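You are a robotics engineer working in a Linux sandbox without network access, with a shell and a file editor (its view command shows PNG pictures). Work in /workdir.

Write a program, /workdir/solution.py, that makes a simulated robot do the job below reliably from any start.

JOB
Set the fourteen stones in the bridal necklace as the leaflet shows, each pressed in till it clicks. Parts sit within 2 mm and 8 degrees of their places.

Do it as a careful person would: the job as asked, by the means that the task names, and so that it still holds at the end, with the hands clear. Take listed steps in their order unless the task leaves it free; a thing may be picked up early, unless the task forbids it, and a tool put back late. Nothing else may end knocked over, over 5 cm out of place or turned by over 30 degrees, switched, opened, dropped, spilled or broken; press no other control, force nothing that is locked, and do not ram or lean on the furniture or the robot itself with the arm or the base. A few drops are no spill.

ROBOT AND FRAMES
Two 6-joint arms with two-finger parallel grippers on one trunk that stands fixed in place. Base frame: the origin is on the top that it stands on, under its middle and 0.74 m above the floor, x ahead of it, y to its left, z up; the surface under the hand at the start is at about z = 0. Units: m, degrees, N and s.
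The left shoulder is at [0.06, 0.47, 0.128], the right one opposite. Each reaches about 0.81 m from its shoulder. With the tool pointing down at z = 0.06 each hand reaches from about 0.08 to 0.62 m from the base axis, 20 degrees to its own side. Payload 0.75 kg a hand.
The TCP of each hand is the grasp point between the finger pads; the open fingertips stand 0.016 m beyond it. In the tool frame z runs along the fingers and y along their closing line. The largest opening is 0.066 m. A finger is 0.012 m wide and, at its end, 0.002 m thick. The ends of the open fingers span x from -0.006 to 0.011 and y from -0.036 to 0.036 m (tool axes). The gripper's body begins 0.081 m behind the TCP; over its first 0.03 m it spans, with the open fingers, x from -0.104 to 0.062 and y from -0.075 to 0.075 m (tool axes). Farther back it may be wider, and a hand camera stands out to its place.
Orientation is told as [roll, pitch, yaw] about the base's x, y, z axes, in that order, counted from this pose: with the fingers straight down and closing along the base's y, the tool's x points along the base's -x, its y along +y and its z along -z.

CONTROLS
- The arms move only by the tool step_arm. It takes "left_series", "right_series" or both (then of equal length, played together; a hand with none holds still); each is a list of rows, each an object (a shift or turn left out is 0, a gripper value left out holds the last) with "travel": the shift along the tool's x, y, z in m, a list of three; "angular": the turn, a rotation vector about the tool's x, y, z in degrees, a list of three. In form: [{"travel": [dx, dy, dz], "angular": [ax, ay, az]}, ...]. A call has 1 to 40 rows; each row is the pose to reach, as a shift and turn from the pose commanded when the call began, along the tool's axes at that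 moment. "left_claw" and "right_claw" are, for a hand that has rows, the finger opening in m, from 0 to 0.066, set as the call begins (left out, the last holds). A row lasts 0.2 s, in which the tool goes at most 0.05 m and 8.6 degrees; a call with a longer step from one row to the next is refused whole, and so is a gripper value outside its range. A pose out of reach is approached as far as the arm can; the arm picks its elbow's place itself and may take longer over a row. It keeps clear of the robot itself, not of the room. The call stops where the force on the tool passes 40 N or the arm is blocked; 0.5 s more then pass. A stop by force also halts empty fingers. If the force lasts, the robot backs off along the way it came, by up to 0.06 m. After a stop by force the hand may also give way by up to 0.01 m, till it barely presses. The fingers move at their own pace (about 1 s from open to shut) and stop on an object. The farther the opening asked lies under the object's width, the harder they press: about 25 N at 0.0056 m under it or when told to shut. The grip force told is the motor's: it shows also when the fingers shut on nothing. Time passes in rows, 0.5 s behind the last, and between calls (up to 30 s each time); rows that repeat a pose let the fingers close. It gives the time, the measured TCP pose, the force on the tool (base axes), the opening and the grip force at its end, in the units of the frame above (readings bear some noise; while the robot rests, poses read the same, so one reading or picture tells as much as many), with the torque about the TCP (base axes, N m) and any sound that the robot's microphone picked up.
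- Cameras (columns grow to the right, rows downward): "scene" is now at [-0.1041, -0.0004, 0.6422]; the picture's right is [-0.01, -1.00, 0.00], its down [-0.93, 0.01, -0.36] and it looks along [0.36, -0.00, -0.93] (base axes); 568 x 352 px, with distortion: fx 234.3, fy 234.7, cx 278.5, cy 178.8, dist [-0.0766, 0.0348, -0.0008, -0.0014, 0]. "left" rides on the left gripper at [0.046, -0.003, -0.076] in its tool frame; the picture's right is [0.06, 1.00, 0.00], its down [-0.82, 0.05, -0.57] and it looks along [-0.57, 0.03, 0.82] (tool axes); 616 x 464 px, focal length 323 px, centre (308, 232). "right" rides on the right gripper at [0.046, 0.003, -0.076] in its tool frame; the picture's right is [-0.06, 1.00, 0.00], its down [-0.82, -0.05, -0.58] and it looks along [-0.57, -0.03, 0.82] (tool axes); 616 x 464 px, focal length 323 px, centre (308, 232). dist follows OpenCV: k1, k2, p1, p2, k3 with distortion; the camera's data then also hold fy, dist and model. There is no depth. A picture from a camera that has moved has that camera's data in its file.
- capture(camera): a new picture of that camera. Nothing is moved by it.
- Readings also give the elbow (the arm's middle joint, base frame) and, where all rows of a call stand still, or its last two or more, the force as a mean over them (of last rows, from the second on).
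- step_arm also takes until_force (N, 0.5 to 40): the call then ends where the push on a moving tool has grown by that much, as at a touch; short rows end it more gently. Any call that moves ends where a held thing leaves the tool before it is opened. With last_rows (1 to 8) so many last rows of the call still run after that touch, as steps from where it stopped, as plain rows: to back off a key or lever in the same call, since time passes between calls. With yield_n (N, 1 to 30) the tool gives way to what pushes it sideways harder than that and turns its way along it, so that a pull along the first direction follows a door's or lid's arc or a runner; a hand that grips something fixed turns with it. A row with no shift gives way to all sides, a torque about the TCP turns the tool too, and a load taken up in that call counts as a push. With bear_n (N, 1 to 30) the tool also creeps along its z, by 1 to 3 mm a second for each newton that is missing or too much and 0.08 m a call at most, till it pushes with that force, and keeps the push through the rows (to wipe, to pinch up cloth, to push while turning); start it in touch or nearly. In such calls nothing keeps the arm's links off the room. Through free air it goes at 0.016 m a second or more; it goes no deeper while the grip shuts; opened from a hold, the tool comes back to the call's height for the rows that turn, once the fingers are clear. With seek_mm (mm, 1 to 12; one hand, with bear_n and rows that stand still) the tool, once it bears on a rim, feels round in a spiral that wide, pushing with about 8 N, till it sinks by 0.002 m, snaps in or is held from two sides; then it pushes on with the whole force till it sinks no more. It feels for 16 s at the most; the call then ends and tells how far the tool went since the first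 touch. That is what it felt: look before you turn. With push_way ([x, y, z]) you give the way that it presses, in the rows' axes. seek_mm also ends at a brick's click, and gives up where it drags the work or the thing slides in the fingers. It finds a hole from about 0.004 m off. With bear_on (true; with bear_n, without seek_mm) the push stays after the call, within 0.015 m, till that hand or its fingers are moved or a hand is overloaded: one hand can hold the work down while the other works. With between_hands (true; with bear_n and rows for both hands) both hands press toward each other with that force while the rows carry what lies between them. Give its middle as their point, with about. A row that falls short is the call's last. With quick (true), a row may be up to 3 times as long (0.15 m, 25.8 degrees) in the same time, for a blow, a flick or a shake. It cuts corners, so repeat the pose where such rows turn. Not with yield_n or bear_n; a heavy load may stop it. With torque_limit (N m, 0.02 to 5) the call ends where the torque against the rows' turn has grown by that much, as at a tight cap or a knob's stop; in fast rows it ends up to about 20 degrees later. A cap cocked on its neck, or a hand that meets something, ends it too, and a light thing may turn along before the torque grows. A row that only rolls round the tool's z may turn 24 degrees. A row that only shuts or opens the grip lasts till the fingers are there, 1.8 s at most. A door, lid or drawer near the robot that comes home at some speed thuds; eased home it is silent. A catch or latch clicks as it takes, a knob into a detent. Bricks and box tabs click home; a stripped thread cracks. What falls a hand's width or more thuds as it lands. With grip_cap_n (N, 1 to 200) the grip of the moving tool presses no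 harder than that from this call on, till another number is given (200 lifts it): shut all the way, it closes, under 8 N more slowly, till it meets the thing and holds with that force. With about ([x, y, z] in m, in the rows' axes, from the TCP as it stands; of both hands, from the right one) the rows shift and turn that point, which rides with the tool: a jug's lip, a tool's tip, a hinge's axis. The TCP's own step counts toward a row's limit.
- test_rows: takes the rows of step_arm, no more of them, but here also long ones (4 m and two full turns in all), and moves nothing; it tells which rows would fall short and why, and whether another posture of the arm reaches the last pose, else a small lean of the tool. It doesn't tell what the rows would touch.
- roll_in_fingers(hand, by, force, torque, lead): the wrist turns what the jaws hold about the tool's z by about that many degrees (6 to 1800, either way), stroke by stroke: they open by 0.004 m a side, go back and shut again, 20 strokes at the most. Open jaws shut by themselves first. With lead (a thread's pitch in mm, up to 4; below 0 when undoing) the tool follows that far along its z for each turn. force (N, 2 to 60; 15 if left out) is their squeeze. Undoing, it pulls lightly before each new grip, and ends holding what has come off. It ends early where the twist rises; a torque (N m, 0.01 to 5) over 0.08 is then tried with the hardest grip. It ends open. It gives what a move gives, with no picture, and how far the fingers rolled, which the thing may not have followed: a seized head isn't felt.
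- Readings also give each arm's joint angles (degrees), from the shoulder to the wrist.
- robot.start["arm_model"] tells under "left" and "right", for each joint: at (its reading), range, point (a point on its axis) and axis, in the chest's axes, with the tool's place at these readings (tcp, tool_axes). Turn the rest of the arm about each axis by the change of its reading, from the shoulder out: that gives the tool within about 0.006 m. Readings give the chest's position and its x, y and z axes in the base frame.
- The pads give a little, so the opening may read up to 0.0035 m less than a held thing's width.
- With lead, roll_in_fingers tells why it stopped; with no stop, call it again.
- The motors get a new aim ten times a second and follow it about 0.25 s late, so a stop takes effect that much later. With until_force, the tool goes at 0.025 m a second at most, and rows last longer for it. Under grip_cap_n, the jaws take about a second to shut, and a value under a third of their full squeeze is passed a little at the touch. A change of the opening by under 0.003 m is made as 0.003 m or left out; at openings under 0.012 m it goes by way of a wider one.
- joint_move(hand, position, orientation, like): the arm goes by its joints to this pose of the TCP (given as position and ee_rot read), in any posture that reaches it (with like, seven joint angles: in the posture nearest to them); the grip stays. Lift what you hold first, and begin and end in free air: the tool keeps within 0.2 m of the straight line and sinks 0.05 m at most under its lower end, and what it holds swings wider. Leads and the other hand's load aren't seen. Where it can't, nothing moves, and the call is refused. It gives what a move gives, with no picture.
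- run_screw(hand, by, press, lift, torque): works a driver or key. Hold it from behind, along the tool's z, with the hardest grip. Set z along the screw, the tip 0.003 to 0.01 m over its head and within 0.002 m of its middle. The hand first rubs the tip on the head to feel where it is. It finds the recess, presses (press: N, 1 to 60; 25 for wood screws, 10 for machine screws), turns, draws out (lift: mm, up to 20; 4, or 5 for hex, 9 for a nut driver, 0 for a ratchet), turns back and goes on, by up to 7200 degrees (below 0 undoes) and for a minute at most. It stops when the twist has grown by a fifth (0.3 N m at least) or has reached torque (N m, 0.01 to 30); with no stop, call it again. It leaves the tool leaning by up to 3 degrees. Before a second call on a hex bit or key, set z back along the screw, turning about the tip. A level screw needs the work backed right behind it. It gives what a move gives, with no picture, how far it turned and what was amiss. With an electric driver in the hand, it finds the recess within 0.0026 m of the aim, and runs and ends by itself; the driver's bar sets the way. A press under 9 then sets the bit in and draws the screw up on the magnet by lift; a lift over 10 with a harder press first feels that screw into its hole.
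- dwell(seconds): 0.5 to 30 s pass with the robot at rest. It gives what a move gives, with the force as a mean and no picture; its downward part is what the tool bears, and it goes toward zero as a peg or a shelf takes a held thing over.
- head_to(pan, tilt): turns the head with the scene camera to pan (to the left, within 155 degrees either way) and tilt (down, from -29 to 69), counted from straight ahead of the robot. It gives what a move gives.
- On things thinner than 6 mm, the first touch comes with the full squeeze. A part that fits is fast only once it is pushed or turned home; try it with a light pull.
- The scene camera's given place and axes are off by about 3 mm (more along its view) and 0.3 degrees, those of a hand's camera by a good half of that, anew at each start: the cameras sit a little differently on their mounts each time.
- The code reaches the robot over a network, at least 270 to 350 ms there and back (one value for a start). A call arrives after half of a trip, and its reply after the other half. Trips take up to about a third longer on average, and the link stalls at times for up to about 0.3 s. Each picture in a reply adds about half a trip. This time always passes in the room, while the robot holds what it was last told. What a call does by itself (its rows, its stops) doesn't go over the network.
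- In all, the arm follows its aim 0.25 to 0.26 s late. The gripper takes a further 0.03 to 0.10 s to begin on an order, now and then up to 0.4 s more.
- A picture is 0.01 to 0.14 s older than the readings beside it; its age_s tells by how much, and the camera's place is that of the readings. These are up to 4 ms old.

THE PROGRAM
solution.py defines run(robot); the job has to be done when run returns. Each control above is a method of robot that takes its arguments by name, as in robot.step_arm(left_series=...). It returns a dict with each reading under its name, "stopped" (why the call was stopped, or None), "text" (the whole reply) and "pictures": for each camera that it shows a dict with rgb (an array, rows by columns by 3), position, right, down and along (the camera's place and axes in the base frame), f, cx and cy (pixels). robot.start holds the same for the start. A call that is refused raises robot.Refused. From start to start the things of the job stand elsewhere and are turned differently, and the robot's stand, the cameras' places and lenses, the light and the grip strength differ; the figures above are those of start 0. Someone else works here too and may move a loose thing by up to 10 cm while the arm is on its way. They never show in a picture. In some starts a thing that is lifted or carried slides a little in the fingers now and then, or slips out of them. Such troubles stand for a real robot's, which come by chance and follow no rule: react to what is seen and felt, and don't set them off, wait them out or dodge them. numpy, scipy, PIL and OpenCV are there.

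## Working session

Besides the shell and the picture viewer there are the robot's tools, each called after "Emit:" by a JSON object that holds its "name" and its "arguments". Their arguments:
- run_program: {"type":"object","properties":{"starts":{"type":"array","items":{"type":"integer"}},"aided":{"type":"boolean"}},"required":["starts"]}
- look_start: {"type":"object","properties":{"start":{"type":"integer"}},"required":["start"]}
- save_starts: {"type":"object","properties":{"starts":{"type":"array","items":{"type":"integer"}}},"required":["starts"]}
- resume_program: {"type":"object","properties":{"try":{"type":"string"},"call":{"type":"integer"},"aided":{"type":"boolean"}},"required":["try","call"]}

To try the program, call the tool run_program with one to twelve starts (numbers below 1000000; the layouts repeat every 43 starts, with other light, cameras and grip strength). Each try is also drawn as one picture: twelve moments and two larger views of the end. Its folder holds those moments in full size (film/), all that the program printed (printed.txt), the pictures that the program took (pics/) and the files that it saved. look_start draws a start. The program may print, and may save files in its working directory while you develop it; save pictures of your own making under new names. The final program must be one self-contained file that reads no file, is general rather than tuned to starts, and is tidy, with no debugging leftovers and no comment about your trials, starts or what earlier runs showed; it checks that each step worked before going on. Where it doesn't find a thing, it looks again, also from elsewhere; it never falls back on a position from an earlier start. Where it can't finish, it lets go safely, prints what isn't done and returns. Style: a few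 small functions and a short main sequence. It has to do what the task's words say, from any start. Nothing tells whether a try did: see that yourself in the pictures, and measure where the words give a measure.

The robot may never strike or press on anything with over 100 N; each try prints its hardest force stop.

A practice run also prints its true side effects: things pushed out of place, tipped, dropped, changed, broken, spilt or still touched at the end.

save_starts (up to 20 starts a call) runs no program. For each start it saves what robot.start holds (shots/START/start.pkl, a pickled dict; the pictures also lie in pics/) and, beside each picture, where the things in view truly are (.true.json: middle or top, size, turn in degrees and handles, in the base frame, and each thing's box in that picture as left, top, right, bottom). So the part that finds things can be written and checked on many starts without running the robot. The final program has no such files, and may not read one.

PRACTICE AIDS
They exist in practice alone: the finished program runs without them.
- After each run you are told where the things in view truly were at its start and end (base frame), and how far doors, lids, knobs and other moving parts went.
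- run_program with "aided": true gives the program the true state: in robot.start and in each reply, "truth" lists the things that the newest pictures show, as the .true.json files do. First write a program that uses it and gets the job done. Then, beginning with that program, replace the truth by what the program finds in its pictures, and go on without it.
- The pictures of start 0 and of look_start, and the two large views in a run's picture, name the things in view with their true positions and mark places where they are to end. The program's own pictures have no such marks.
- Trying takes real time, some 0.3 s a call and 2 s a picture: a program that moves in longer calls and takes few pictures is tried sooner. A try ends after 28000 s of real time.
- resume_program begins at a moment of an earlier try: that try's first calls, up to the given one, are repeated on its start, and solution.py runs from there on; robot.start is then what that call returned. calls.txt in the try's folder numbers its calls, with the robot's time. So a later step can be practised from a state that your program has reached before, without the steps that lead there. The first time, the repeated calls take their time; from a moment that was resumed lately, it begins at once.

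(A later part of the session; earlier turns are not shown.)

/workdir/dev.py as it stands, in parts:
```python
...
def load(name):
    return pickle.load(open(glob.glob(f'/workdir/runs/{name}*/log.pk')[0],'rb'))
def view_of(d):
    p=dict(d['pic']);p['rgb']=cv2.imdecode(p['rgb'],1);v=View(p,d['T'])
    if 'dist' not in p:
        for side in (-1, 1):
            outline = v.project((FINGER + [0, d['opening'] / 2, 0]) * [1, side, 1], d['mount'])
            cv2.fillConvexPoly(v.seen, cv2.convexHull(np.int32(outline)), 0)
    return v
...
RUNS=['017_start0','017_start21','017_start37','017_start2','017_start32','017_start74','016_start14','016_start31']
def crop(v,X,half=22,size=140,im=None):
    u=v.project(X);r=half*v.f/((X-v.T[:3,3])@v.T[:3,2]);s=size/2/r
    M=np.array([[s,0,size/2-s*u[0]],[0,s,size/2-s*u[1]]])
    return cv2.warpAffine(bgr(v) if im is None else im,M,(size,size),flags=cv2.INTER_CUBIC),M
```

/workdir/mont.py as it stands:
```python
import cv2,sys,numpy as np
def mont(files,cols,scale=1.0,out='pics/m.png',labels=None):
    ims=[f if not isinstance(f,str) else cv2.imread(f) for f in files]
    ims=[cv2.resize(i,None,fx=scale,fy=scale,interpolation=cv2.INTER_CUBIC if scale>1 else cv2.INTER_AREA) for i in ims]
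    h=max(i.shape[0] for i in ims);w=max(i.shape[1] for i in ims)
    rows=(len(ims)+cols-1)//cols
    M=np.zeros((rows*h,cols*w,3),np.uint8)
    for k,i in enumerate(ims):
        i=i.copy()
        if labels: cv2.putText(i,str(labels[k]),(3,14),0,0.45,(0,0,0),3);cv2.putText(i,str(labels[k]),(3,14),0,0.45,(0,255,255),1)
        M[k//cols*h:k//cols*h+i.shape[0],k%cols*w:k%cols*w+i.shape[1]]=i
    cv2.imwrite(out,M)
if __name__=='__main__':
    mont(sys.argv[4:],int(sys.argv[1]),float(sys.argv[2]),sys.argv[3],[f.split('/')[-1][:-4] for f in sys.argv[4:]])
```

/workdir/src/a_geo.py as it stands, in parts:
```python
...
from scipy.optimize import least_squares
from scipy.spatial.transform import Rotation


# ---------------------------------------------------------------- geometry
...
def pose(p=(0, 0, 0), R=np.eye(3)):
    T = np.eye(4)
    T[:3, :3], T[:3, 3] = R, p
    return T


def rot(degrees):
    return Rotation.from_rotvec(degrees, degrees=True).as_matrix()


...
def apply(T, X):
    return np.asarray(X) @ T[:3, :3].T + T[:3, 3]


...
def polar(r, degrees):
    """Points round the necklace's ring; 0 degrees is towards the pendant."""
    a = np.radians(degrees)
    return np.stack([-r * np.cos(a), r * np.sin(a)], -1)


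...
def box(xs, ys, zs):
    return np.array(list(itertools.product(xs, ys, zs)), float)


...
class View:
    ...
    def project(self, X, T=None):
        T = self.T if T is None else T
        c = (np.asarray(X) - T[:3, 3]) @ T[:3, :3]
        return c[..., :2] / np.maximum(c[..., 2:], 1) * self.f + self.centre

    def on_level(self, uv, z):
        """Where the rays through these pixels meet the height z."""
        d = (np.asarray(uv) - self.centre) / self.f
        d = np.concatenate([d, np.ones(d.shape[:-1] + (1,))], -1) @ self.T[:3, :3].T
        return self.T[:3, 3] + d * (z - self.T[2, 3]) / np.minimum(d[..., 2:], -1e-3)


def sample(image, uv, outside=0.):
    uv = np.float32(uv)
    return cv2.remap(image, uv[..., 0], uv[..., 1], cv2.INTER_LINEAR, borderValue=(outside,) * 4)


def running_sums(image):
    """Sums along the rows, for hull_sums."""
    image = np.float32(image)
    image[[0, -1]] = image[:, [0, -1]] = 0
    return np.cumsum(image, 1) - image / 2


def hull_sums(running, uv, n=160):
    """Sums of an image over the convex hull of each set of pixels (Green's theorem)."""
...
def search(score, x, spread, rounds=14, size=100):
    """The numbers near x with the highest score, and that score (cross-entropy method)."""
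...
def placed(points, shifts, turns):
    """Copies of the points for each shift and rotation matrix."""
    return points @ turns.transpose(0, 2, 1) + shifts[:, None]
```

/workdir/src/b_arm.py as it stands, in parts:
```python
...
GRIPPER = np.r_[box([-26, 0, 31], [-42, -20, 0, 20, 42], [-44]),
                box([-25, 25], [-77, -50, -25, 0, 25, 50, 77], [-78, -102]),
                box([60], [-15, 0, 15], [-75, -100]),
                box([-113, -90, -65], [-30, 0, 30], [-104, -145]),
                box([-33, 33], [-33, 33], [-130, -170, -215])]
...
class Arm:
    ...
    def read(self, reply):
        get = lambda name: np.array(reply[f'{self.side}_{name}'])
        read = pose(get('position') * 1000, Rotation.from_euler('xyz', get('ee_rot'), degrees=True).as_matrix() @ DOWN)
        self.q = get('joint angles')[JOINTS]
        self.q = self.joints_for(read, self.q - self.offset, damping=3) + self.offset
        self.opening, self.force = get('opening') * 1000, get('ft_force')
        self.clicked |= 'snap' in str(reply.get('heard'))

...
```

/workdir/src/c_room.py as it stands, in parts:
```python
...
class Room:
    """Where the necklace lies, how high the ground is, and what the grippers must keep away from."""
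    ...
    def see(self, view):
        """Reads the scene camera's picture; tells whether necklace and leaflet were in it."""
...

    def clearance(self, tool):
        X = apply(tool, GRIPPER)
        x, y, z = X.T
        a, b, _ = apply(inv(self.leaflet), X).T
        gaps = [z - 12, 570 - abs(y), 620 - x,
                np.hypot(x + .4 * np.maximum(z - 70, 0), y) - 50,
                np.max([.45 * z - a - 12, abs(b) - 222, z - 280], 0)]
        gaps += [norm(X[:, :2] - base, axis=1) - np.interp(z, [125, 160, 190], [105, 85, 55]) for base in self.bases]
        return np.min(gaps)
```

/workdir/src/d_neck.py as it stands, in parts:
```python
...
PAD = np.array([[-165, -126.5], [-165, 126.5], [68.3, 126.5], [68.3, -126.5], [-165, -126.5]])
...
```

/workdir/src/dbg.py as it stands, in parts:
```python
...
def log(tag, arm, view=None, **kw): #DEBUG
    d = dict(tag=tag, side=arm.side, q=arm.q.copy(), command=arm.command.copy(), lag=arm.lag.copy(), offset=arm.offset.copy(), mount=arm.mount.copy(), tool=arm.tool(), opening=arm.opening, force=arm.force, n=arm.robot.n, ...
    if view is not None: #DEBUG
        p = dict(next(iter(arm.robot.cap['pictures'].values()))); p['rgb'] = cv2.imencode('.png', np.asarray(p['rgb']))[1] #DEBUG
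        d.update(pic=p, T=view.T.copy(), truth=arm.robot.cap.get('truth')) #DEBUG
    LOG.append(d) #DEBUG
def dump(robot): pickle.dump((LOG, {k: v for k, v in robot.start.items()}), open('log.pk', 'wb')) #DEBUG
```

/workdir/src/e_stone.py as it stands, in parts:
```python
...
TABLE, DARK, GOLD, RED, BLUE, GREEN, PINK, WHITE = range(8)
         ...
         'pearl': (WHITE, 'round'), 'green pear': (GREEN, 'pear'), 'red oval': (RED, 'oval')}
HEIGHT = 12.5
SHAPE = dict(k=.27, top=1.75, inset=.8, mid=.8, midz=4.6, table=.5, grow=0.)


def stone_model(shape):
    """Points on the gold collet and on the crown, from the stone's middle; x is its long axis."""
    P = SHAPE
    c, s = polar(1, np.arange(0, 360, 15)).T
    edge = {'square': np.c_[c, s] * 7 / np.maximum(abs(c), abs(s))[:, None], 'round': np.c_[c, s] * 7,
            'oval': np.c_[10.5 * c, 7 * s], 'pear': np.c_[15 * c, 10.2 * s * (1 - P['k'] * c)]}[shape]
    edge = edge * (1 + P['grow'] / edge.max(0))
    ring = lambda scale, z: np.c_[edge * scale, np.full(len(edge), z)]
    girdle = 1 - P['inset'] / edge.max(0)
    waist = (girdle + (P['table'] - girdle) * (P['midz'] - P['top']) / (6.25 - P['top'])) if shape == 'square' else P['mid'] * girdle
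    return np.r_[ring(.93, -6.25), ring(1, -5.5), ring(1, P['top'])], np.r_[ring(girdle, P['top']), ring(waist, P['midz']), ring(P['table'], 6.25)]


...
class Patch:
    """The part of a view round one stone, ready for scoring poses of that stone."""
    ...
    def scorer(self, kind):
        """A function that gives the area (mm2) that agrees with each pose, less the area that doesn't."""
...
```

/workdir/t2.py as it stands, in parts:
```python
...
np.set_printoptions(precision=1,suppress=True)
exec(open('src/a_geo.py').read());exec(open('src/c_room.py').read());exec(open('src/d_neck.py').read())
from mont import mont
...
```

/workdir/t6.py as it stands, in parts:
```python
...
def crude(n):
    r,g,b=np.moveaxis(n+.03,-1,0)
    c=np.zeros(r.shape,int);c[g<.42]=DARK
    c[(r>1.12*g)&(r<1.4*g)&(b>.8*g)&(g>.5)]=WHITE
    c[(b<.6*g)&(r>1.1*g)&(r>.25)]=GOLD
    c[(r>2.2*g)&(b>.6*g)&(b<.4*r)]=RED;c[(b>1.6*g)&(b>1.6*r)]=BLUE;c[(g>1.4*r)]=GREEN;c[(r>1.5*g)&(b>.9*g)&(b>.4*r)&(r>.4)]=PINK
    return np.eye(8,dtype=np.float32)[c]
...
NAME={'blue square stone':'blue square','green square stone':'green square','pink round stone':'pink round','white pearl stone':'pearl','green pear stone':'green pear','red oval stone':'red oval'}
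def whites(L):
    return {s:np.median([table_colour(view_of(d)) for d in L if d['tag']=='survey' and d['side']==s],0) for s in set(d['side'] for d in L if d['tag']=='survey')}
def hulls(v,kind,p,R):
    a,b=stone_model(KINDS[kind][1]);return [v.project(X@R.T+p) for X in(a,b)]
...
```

View /workdir/pics/m.png

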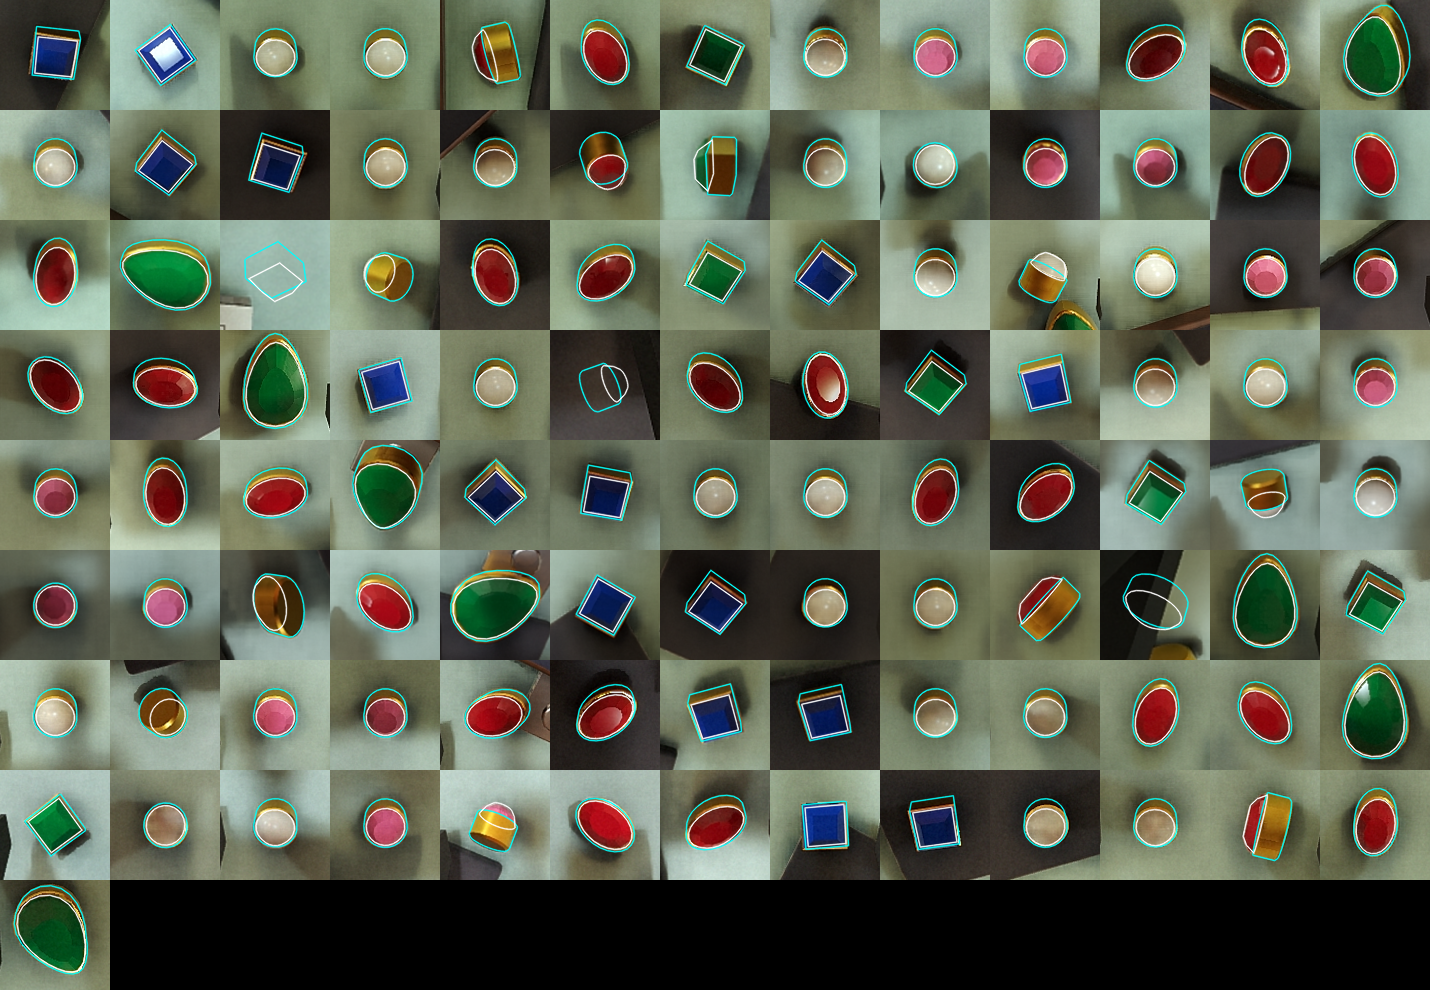

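```bash
cd /workdir && cat > t7.py <<'E'
from t6 import *
from scipy.optimize import minimize
from scipy.cluster.vq import kmeans2
rng=np.random.default_rng(0)
F=pickle.load(open('fits.pk','rb'));X=[];Y=[];Wt=[]
def add(px,c,n,w=1):
    if len(px): k=rng.integers(0,len(px),min(n,len(px)));X.append(px[k]);Y.append(np.full(len(k),c) if np.isscalar(c) else c[k]);Wt.append(np.full(len(k),w))
def fill(shape,u):
    m=np.zeros(shape,np.uint8);cv2.fillConvexPoly(m,cv2.convexHull(np.int32(u*16)),1,8,4);return m
er=lambda m,k:cv2.erode(np.uint8(m),np.ones((k,k),np.uint8))>0
for name in RUNS:
    L,S=load(name);W=whites(L)
    for f in F:
        if f['run']!=name or f['s']<60: continue
        v=view_of(L[f['i']]);n=v.rgb/f['white'];lo,hi=hulls(v,f['kind'],f['p'],f['R'])
        whole=fill(n.shape[:2],np.r_[lo,hi]);above=(v.T[:3,3]-f['p'])@f['R'][:,2]>0
        cr=fill(n.shape[:2],hi) if above else whole&~fill(n.shape[:2],lo)
        col=KINDS[f['kind']][0];px=n[er(cr,5 if f['tag']=='pre' else 3)]
        if col!=WHITE: px=px[~((px.min(1)>.55*px.max(1))&(px.max(1)>.6))]
        add(px,col,150)
        ring=er(1-whole,7)&~er(1-whole,41)&(v.seen>0);c=crude(n).argmax(-1)
        ontab=(c[ring]==TABLE).mean()>.75
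        if ontab: add(n[er(whole&~cr,3)&(c!=TABLE)&(c!=DARK)|er(whole&~cr,5)],GOLD,300)
        else: add(n[(whole&~cr>0)&(c==GOLD)],GOLD,60)
        add(n[ring&(c==TABLE)],TABLE,200);add(n[ring&(c==DARK)],DARK,200)
    for d in L:
        if d['tag']=='cal':
            v=view_of(d);n=v.rgb/W[d['side']] if d['side'] in W else None
            if n is None: continue
            P=lambda xy,z:v.project(apply(d['seen'],np.c_[xy,np.full(len(xy),z)]))
            for xy,z,c,k in((polar(rng.uniform(0,45,200),rng.uniform(0,360,200)),12,DARK,100),(polar(rng.uniform(60,84,200),rng.uniform(-80,80,200)),15,GOLD,100),(np.c_[rng.uniform(20,60,200),rng.uniform(70,120,200)*rng.choice([-1,1],200)],12,DARK,60)):
                u=P(xy,z)[None];px=sample(n,u)[0][sample(er(v.seen,9)*np.float32(1),u)[0]>.99]
                if c==GOLD: px=px[(px[:,2]<.75*px[:,1])&(px[:,0]>.3)]
                add(px,c,k)
        if d['tag']=='survey':
            v=view_of(d);n=v.rgb/W[d['side']];u=v.project(np.c_[rng.uniform(20,420,600),rng.uniform(-380,380,600),np.zeros(600)])[None]
            c=crude(n).argmax(-1)
            for cl,m in((TABLE,c==TABLE),(DARK,(n[...,1]<.62)&(n[...,2]>n[...,1])&(c!=BLUE)|(c==DARK))):
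                add(sample(n,u)[0][sample(np.float32(er(m&(v.seen>0),13)),u)[0]>.99],cl,120)
X=np.concatenate(X).astype(float);Y=np.concatenate(Y);print(np.bincount(Y));pickle.dump((X,Y),open('px.pk','wb'))
def feat(X,e=.08):
    l=np.log(X+e);return np.c_[l[:,0]-l[:,1],l[:,2]-l[:,1],l.mean(1)]
f=feat(X);cols=[(170,200,160),(90,90,90),(0,200,255),(0,0,255),(255,0,0),(0,160,0),(200,100,255),(255,255,255)]
ims=[]
for (i,j,ri,rj) in((0,1,(-1.5,2.2),(-1.8,1.7)),(0,1,(-.2,.7),(-.7,.4)),(0,2,(-.3,1),(-2.5,.5))):
    im=np.full((500,480,3),30,np.uint8)
    for k in rng.permutation(len(X))[:90000]:
        u=int((f[k,i]-ri[0])/(ri[1]-ri[0])*480);w=int((rj[1]-f[k,j])/(rj[1]-rj[0])*500)
        if 0<=u<480 and 0<=w<500: im[w,u]=cols[Y[k]]
    ims.append(im)
mont(ims,3)
E
python3 t7.py
```

```text
[35844 40302 33153  8528  1500  4200  3974  5502]
```

View /workdir/pics/m.png

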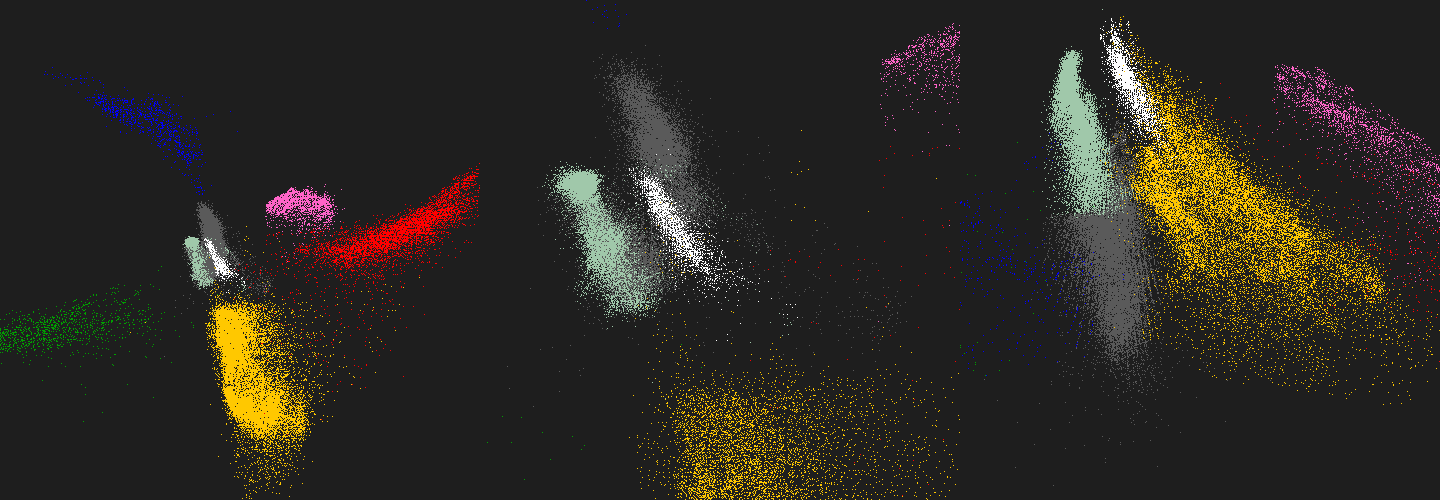

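```bash
cd /workdir && cat > t8.py <<'E'
from dev import *
from scipy.optimize import minimize
X,Y=pickle.load(open('px.pk','rb'))
def feat(X,e=.08):
    l=np.log(X+e);return np.c_[l[:,0]-l[:,1],l[:,2]-l[:,1],l.mean(1),np.ones(len(l))]
f=feat(X);Y=Y.copy()
Y[(Y==DARK)&(f[:,0]+.3*f[:,1]<.06)&(f[:,2]>-1.1)&(f[:,1]<0)]=TABLE
keep=~((Y==DARK)&((f[:,0]>.35)|(f[:,1]<-.35)))&~((Y==RED)&(f[:,1]<-.45))&~((Y==TABLE)&(f[:,0]+.3*f[:,1]>.13))&~((Y==BLUE)&(f[:,1]<.45))&~((Y==RED)&(f[:,0]<.5))
f=f[keep];Y=Y[keep];rng=np.random.default_rng(0);f[:,:3]+=rng.normal(0,1,(len(f),3))*[.012,.02,.06]
w=(1/np.bincount(Y)**.7)[Y];w/=w.sum();H=np.eye(8)[Y]
def loss(x):
    W=x.reshape(8,4);z=f@W.T;z-=z.max(1,keepdims=True);p=np.exp(z);p/=p.sum(1,keepdims=True)
    lam=4e-6*np.array([1,1,1,.1])
    return -(w*np.log(p[np.arange(len(Y)),Y]+1e-12)).sum()+(lam*W**2).sum(),(((p-H)*w[:,None]).T@f+2*lam*W).ravel()
r=minimize(loss,np.zeros(32),jac=True,method='L-BFGS-B',options=dict(maxiter=1500,ftol=1e-14,gtol=1e-9));W=r.x.reshape(8,4).round(1)
print(W.tolist(),r.fun);P=(f@W.T).argmax(1)
print((np.array([np.bincount(P[Y==c],minlength=8)/(Y==c).sum() for c in range(8)])*100).round(1))
E
time python3 t8.py
```

```text
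[[-32.3, -5.3, -0.1, 8.6], [1.7, 14.2, -7.0, 1.8], [15.9, -24.8, 3.2, -3.6], [29.1, -6.7, 3.0, -7.4], [-8.5, 29.1, -7.3, -4.7], [-38.3, -18.2, -2.5, -0.1], [18.9, 16.6, 2.8, 0.4], [13.5, -5.1, 7.8, 5.0]] 0.09058229630254888
[[ 97.1   2.8   0.    0.    0.    0.    0.    0.1]
 [  3.4  96.4   0.    0.    0.    0.    0.    0.2]
 [  0.    0.1  99.2   0.2   0.    0.    0.    0.5]
 [  0.    0.2   0.2  98.8   0.    0.    0.6   0.2]
 [  0.    0.    0.    0.  100.    0.    0.    0. ]
 [  0.2   0.    0.2   0.    0.   99.6   0.    0. ]
 [  0.    0.    0.    1.2   0.    0.   98.7   0.1]
 [  0.3   0.1   0.3   0.    0.    0.    0.   99.3]]
real	0m8.552s
user	0m14.811s
sys	0m0.693s
```

```bash
cd /workdir && python3 - <<'E'
s=open('src/e_stone.py').read()
s=s.replace("HEIGHT = 12.5\n","""# A score for each colour, from log(red / green), log(blue / green), log(brightness) and 1, all relative to the table's.
COLOUR_SCORES = np.float32([[-32.3, -5.3, -.1, 8.6], [1.7, 14.2, -7, 1.8], [15.9, -24.8, 3.2, -3.6], [29.1, -6.7, 3, -7.4],
                            [-8.5, 29.1, -7.3, -4.7], [-38.3, -18.2, -2.5, -.1], [18.9, 16.6, 2.8, .4], [13.5, -5.1, 7.8, 5]])
""").replace("def stone_model(","""def colour_chances(rgb):
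    red, green, blue = np.moveaxis(np.log(np.float32(rgb) + .08), -1, 0)
    scores = np.stack([red - green, blue - green, (red + green + blue) / 3, 0 * red + 1], -1) @ COLOUR_SCORES.T
    return softmax(scores, -1)


def stone_model(""")
open('src/e_stone.py','w').write(s)
s=open('src/a_geo.py').read()
s=s.replace("from scipy.spatial.transform import Rotation\n","from scipy.spatial.transform import Rotation\nfrom scipy.special import softmax\n")
open('src/a_geo.py','w').write(s)
E
python3 t6.py >/dev/null; cat > t9.py <<'E'
from t6 import *
import dev
F=[f for f in pickle.load(open('fits.pk','rb')) if f['s']>60 and f['tag']=='pre'];D=[]
for name in RUNS:
    L,S=load(name)
    for f in F:
        if f['run']==name:
            v=view_of(L[f['i']]);v.white=f['white'];P=Patch(v,f['p']);v.rgb=v.seen=None
            if P.chances[...,TABLE].mean()>.6: f['P']=P;D.append(f)
def total(sel,refit=True):
    tot=0
    for f in sel:
        sc=f['P'].scorer(f['kind']);tilted=f['t']['tilt']>3;z0=f['t']['centre'][2]*1000+.25
        g=lambda x:sc(f['p']+x[:,:3]@f['P'].view.T[:3,:3].T,rot(x[:,3:])@f['R'])-((f['p']+x[:,:3]@f['P'].view.T[:3,:3].T)[:,2]-z0)**2/2
        x,s=search(g,np.zeros(6),[.2,.2,.7,1e-3+2*tilted,1e-3+2*tilted,1.5],6,42);tot+=s
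        if refit: f['p']=f['p']+f['P'].view.T[:3,:3]@x[:3];f['R']=rot(x[3:])@f['R']
    return tot/len(sel)
S0=dict(SHAPE)
for grp in (['blue square','green square'],['pink round'],['pearl'],['red oval'],['green pear']):
    sel=[f for f in D if f['kind'] in grp];sel=sorted(sel,key=lambda f:-f['t']['tilt'])[:12];SHAPE.update(S0)
    for it in range(3):
        for k,st in (('inset',.15),('top',.4),('mid',.05),('table',.08),('k',.03)):
            if k=='k' and grp!=['green pear'] or k=='mid' and 'square' in grp[0]: continue
            v0=SHAPE[k];r=[]
            for d in(-1,0,1): SHAPE[k]=v0+d*st;r.append(total(sel,False))
            SHAPE[k]=round(v0+st*np.clip((r[0]-r[2])/2/min(r[0]-2*r[1]+r[2],-1e-3),-1.5,1.5),3)
        s=total(sel)
    print(grp,len(sel),round(s,1),{k:float(v) for k,v in SHAPE.items()},'dz',np.mean([f['p'][2]-f['t']['centre'][2]*1000 for f in sel]).round(2))
E
time python3 t9.py
```

```text
['blue square', 'green square'] 12 181.9 {'k': 0.27, 'top': 3.228, 'inset': 0.492, 'mid': 0.8, 'midz': 4.6, 'table': 0.343, 'grow': 0.0} dz 0.44
['pink round'] 11 146.4 {'k': 0.27, 'top': 2.24, 'inset': 0.603, 'mid': 0.903, 'midz': 4.6, 'table': 0.42, 'grow': 0.0} dz 0.15
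['pearl'] 12 143.5 {'k': 0.27, 'top': 2.653, 'inset': 0.473, 'mid': 0.902, 'midz': 4.6, 'table': 0.576, 'grow': 0.0} dz 0.17
['red oval'] 12 230.6 {'k': 0.27, 'top': 2.771, 'inset': 0.962, 'mid': 0.89, 'midz': 4.6, 'table': 0.537, 'grow': 0.0} dz 0.24
['green pear'] 3 442.0 {'k': 0.335, 'top': 2.64, 'inset': 1.229, 'mid': 0.8, 'midz': 4.6, 'table': 0.5, 'grow': 0.0} dz 1.68
real	0m18.920s
user	0m18.890s
sys	0m0.132s
```

```bash
cd /workdir/src && cat > e_stone.py <<'E'


# ---------------------------------------------------------------- seeing stones

TABLE, DARK, GOLD, RED, BLUE, GREEN, PINK, WHITE = range(8)
# A score for each colour, from log(red / green), log(blue / green), log(brightness) and 1, relative to the table's.
COLOUR_SCORES = np.float32([[-32.3, -5.3, -.1, 8.6], [1.7, 14.2, -7, 1.8], [15.9, -24.8, 3.2, -3.6], [29.1, -6.7, 3, -7.4],
                            [-8.5, 29.1, -7.3, -4.7], [-38.3, -18.2, -2.5, -.1], [18.9, 16.6, 2.8, .4], [13.5, -5.1, 7.8, 5]])
HALF_HEIGHT = 6.25


class Kind:
    """A sort of stone: points on its gold collet and on its crown, from its middle, x along its length."""

    def __init__(self, name, colour, edge, symmetry):
        ring = lambda scale, z: np.c_[edge * scale, np.full(len(edge), z)]
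        self.name, self.colour, self.turns = name, colour, np.arange(0, 360, symmetry)
        self.collet = np.r_[ring(.93, -HALF_HEIGHT), ring(1, -5.5), ring(1, 2.5)]
        self.crown = np.r_[ring(.92, 2.5), ring(.69 if symmetry == 90 else .81, 4.6), ring(.5, HALF_HEIGHT)]
        self.body = np.r_[self.collet, self.crown]


CIRCLE = polar(1, np.arange(0, 360, 15))
BLUE_SQUARE = Kind('blue square', BLUE, 7 * CIRCLE / abs(CIRCLE).max(1)[:, None], 90)
GREEN_SQUARE = Kind('green square', GREEN, 7 * CIRCLE / abs(CIRCLE).max(1)[:, None], 90)
PINK_ROUND = Kind('pink round', PINK, 7 * CIRCLE, 15)
PEARL = Kind('pearl', WHITE, 7 * CIRCLE, 15)
PEAR = Kind('green pear', GREEN, CIRCLE * [15, 10] * (1 - .33 * CIRCLE[:, :1] * [0, 1]), 360)
OVAL = Kind('red oval', RED, CIRCLE * [10.5, 7], 180)
KINDS = [BLUE_SQUARE, GREEN_SQUARE, PINK_ROUND, PEARL, PEAR, OVAL]
UPRIGHT = Rotation.from_euler('ZYZ', box([0], [0], range(0, 360, 15)), degrees=True).as_matrix()
TILTED = Rotation.from_euler('ZYZ', np.r_[box(range(0, 360, 30), [90, 130], [0, 90, 180, 270]),
                                          box(range(0, 360, 90), [25], range(0, 360, 30)),
                                          box([0], [180], range(0, 360, 30))], degrees=True).as_matrix()


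def colour_chances(rgb):
    red, green, blue = np.moveaxis(np.log(np.float32(rgb) + .08), -1, 0)
    return softmax(np.stack([red - green, blue - green, (red + green + blue) / 3, 0 * red + 1], -1) @ COLOUR_SCORES.T, -1)


def tilt_of(T):
    return np.degrees(np.arccos(np.clip(T[2, 2], -1, 1)))


class Patch:
    """The part of a view round one stone, in which poses of that stone are scored."""

    def __init__(self, view, middle, on_gold):
        self.view, self.eye, self.on_gold = view, view.T[:3, 3], on_gold
        self.scale = view.f / ((middle - self.eye) @ view.T[:3, 2])
        half = int(32 * self.scale) + 2
        self.corner = np.round(view.project(middle)) - half
        uv = self.corner + np.mgrid[:2 * half, :2 * half].T
        self.chances = colour_chances(sample(view.rgb, uv) / view.white) * sample(view.seen, uv)[..., None]

    def at(self, X):
        """The colour chances where these points appear; all zero where they are hidden."""
        uv = (self.view.project(X) - self.corner)[None]
        return np.concatenate([sample(self.chances[..., k:k + 4].copy(), uv)[0] for k in (0, 4)], 1)

    def scorer(self, kind):
        """A function that gives for each pose the area (mm2) that agrees with it, less the area that doesn't."""
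        table, dark, gold = np.moveaxis(self.chances[..., :3], 2, 0)
        collet = 0 * gold if self.on_gold else gold - table - .4 * dark
        crown = self.chances[..., kind.colour] - table - dark - gold * (1 if self.on_gold else .3)
        running = running_sums(np.dstack([collet, crown - collet]))

        def score(shifts, turns):
            low, high = (self.view.project(placed(X, shifts, turns)) - self.corner for X in (kind.collet, kind.crown))
            whole = hull_sums(running, np.concatenate([low, high], 1))
            from_above = ((self.eye - shifts) * turns[:, :, 2]).sum(1) > 0
            part = hull_sums(running, np.where(from_above[:, None, None], high, low))[:, 1]
            return (whole[:, 0] + np.where(from_above, part, whole[:, 1] - part)) / self.scale ** 2
        return score

    def resting(self, kind, through, turns, level):
        """Middles on the rays through these points, for stones so turned whose foot is at level."""
        rays = through - self.eye
        return self.eye + rays * ((level - (turns[:, 2] @ kind.body.T).min(1) - self.eye[2]) / rays[..., 2])[:, None]

    def refine(self, kind, T, level, may_tilt, rounds=12):
        """The best pose near T with the foot at level, and its score."""
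        scorer = self.scorer(kind)

        def poses(x):
            turns = rot(x[:, 2:]) @ T[:3, :3]
            return self.resting(kind, T[:3, 3] + x[:, :3] * [1, 1, 0], turns, level), turns

        x, score = search(lambda x: scorer(*poses(x)), np.zeros(5), [1.5, 1.5, 10 * may_tilt, 10 * may_tilt, 9], rounds, 56)
        return pose(*(part[0] for part in poses(x[None]))), score

    def outline(self, kind, T, margin=0):
        """The stone's pixels, grown by margin (mm)."""
        mask = np.zeros(self.chances.shape[:2], np.uint8)
        corners = self.view.project(apply(T, kind.collet.tolist() + kind.crown.tolist())) - self.corner
        cv2.fillConvexPoly(mask, cv2.convexHull(np.int32(corners + .5)), 1)
        return cv2.distanceTransform(1 - mask, cv2.DIST_L2, 3) <= margin * self.scale


class Stone:
    """A loose stone as one view shows it: the sort and pose that fit the blob at spot best."""

    def __init__(self, view, spot, room, rounds=12):
        level, on_gold = room.level(spot)
        self.patch = patch = Patch(view, spot, on_gold)
        table, dark = patch.at(spot * [1, 1, 0] + np.c_[15 * CIRCLE, [level] * 24])[:, :2].sum(0) + .01
        self.level = level or 6. * (dark > table)
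        fits = []
        for kind, turns in itertools.product(KINDS, (UPRIGHT, TILTED)):
            if kind.colour == WHITE or patch.chances[..., kind.colour].max() > .5 or turns is TILTED:
                shifts = patch.resting(kind, spot, turns, self.level)
                scores = patch.scorer(kind)(shifts, turns)
                fits += [(scores[k], kind, pose(shifts[k], turns[k])) for k in np.argsort(-scores)[:1 + (turns is TILTED)]]
        fits.sort(key=lambda fit: -fit[0])
        seeds = [fit for fit in fits if tilt_of(fit[2]) < 1][:2] + [fit for fit in fits if tilt_of(fit[2]) > 1][:3]
        fits = [(*patch.refine(kind, T, self.level, tilt_of(T) > 1, rounds), kind) for _, kind, T in seeds]
        self.T, score, self.kind = max(fits, key=lambda fit: fit[1] * (1.06 if tilt_of(fit[0]) < 1 else 1))
        inside = patch.outline(self.kind, self.T)
        around = patch.chances[patch.outline(self.kind, self.T, 3.5) & ~patch.outline(self.kind, self.T, 1.2)].mean(0)
        self.crown_seen = patch.chances[inside][:, self.kind.colour].sum() / patch.scale ** 2
        self.quality = score * patch.scale ** 2 / inside.sum() - around[GOLD + on_gold:].sum()
        self.on_even_ground = not on_gold and around[:2].max() > .85 * around.sum()

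    @property
    def place(self):
        return self.T[:3, 3]


def find_spots(view, room):
    """Where this view shows a blob of a stone's colour and size, wholly in sight."""
    uv = np.mgrid[:view.rgb.shape[1], :view.rgb.shape[0]].T
    X = view.on_level(uv, 9)
    area = (((X - view.T[:3, 3]) @ view.T[:3, 2]) / view.f) ** 2
    colours = colour_chances(view.rgb / view.white).argmax(2) * (room.may_hold_stones(view, X) & (view.seen > 0))
    colours[(colours == GOLD) & (room.level(view.on_level(uv, 13), 6)[0] > 0)] = DARK
    clear = cv2.erode(view.seen, np.ones((5, 5)), borderValue=0)
    spots = []
    for colour in (RED, BLUE, GREEN, PINK, WHITE, GOLD):
        count, labels, stats, _ = cv2.connectedComponentsWithStats(
            cv2.morphologyEx(np.uint8(colours == colour), cv2.MORPH_OPEN, np.ones((3, 3))))
        for k in np.flatnonzero((np.bincount(labels.ravel(), area.ravel()) > 40) & (np.bincount(labels.ravel(), area.ravel()) < 800)):
            blob = labels == k
            spot = X[blob].mean(0)
            if k and clear[blob].all() and all(norm(spot - other) > 14 for other in spots):
                spots.append(X[blob | (colours == GOLD) & (norm(X - spot, axis=2) < 13)].mean(0))
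    return spots
E
python3 - <<'E'
s=open('c_room.py').read()
a=s.index('    def clearance')
s=s[:a]+'''    def level(self, X, margin=0):
        """The height of the pad or the necklace at these points, else 0, and whether the necklace is there."""
        x, y, _ = np.moveaxis(apply(inv(self.necklace), X), -1, 0)
        on_pad = (x > PAD[0, 0] - margin) & (x < PAD[2, 0] + margin) & (abs(y) < PAD[1, 1] + margin)
        on_gold = (np.hypot(x, y) < 125) & (x < 5) & (np.hypot(x, y) > 45) | (np.hypot(x + 138, y) < 22)
        return on_pad * 12. + on_gold * 3, on_gold

    def may_hold_stones(self, view, X):
        """Which pixels of a view, whose rays meet the table at X, show the part of it that stones can be on."""
        free = np.uint8((X[..., 0] > -70) & (X[..., 0] < self.necklace[0, 3] + 230) & (abs(X[..., 1]) < 520))
        sheet = inv(self.leaflet) @ view.T
        eye, rays = sheet[:3, 3], apply(inv(self.leaflet), X) - sheet[:3, 3]
        normal = np.array([265, 0, -135])
        share = -((eye + [6, 0, 0]) @ normal) / (rays @ normal + 1e-6)
        hit = eye + rays * share[..., None]
        return (free > 0) & ~((share > 0) & (share < 1) & (abs(hit[..., 1]) < 215) & (hit[..., 2] < 280))

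    def clearance(self, tool):
        X = apply(tool, GRIPPER)
        x, y, z = X.T
        a, b, _ = apply(inv(self.leaflet), X).T
        gaps = [z - 12, 570 - abs(y), (620 if self.necklace is None else self.necklace[0, 3] + 250) - x + np.maximum(z - 180, 0),
                np.hypot(x + .4 * np.maximum(z - 70, 0), y) - 50,
                np.max([.48 * z - a - 20, abs(b) - 225, z - 280], 0)]
        gaps += [norm(X[:, :2] - base, axis=1) - np.interp(z, [125, 160, 190], [105, 85, 55]) for base in self.bases]
        return np.min(gaps)
'''
open('c_room.py','w').write(s)
E
cd .. && cat > t10.py <<'E'
from t6 import *
import dev
tags=sys.argv[1].split(',');ims=[];lab=[];res=[]
def draw2(v,s,half=22,size=110):
    im,M=crop(v,s.place,half,size)
    for X,c in zip((s.kind.collet,s.kind.crown),((255,255,0),(255,255,255))):
        cv2.polylines(im,[cv2.convexHull(np.int32((v.project(apply(s.T,X))@M[:,:2].T+M[:,2])*16))],True,c,1,cv2.LINE_AA,4)
    return im
def room_of(L):
    R=Room();R.see(view_of(L[0]));return R
if __name__=='__main__':
  for name in RUNS[:7]:
    L,S=load(name);W=whites(L);R=room_of(L);found=set();t0=time.process_time()
    for d in L:
        if d['tag'] not in tags: continue
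        v=view_of(d);v.white=W[d['side']]
        th=[t for t in d['truth']+S['truth'] if 'stone' in t['name']];P=np.array([t['centre'] for t in th])*1000
        spots=find_spots(v,R)
        if d['tag']!='survey': spots=sorted(spots,key=lambda p:norm(p-np.array(d['stone']['centre'])*1000))[:1]
        for p in spots:
            s=Stone(v,p,R,12 if d['tag']!='survey' else 5);k=norm(P-s.place,axis=1).argmin();t=th[k];e=s.place-P[k];true=norm(e)<15
            ok=true and NAME[t['name']]==s.kind.name and abs(tilt_of(s.T)-t['tilt'])<10
            if true and s.quality>.3: found.add(tuple(t['centre']))
            per=360/len(s.kind.turns);dy=(np.degrees(np.arctan2(s.T[1,0],s.T[0,0]))-t['yaw']-90+per/2)%per-per/2
            res.append((true,ok,s.quality,*e,dy*(per>20),t['tilt'],s.on_even_ground))
            if not ok and s.quality>.15 or true and s.quality<.5 or t['tilt']>3 and d['tag']=='over' or d['tag']=='over' and not s.on_even_ground:
                ims.append(draw2(v,s));lab.append(f"{s.kind.name[:1]}{s.kind.name.split()[-1][:3]} {tilt_of(s.T):.0f}/{t['tilt'] if true else 'X'} {s.quality:.1f}{'E' if s.on_even_ground else ''}")
    print(name,len(found),round(time.process_time()-t0,1))
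  r=np.array(res,float);g=r[(r[:,1]>0)&(r[:,7]<3)]
  print(len(r),'true',r[:,0].sum(),'ok',r[:,1].sum(),'q true',np.percentile(r[r[:,0]>0,2],[0,2,10,50]),'q false',np.sort(r[r[:,0]==0,2])[-12:]);print('err mean',g[:,3:7].mean(0),'sd',g[:,3:7].std(0),'max',abs(g[:,3:7]).max(0))
  mont(ims[:91],13,1,labels=lab)
E
python3 t10.py over
```

```text
017_start0 13 4.4
017_start21 13 4.5
017_start37 14 5.0
017_start2 14 4.8
017_start32 14 5.0
017_start74 14 4.9
016_start14 14 5.0
98 true 97.0 ok 89.0 q true [0.3  0.55 0.6  0.7 ] q false [0.57]
err mean [-1.03 -0.09  0.2   0.03] sd [2.31 2.36 0.68 1.46] max [6.9  6.22 5.75 5.01]
```

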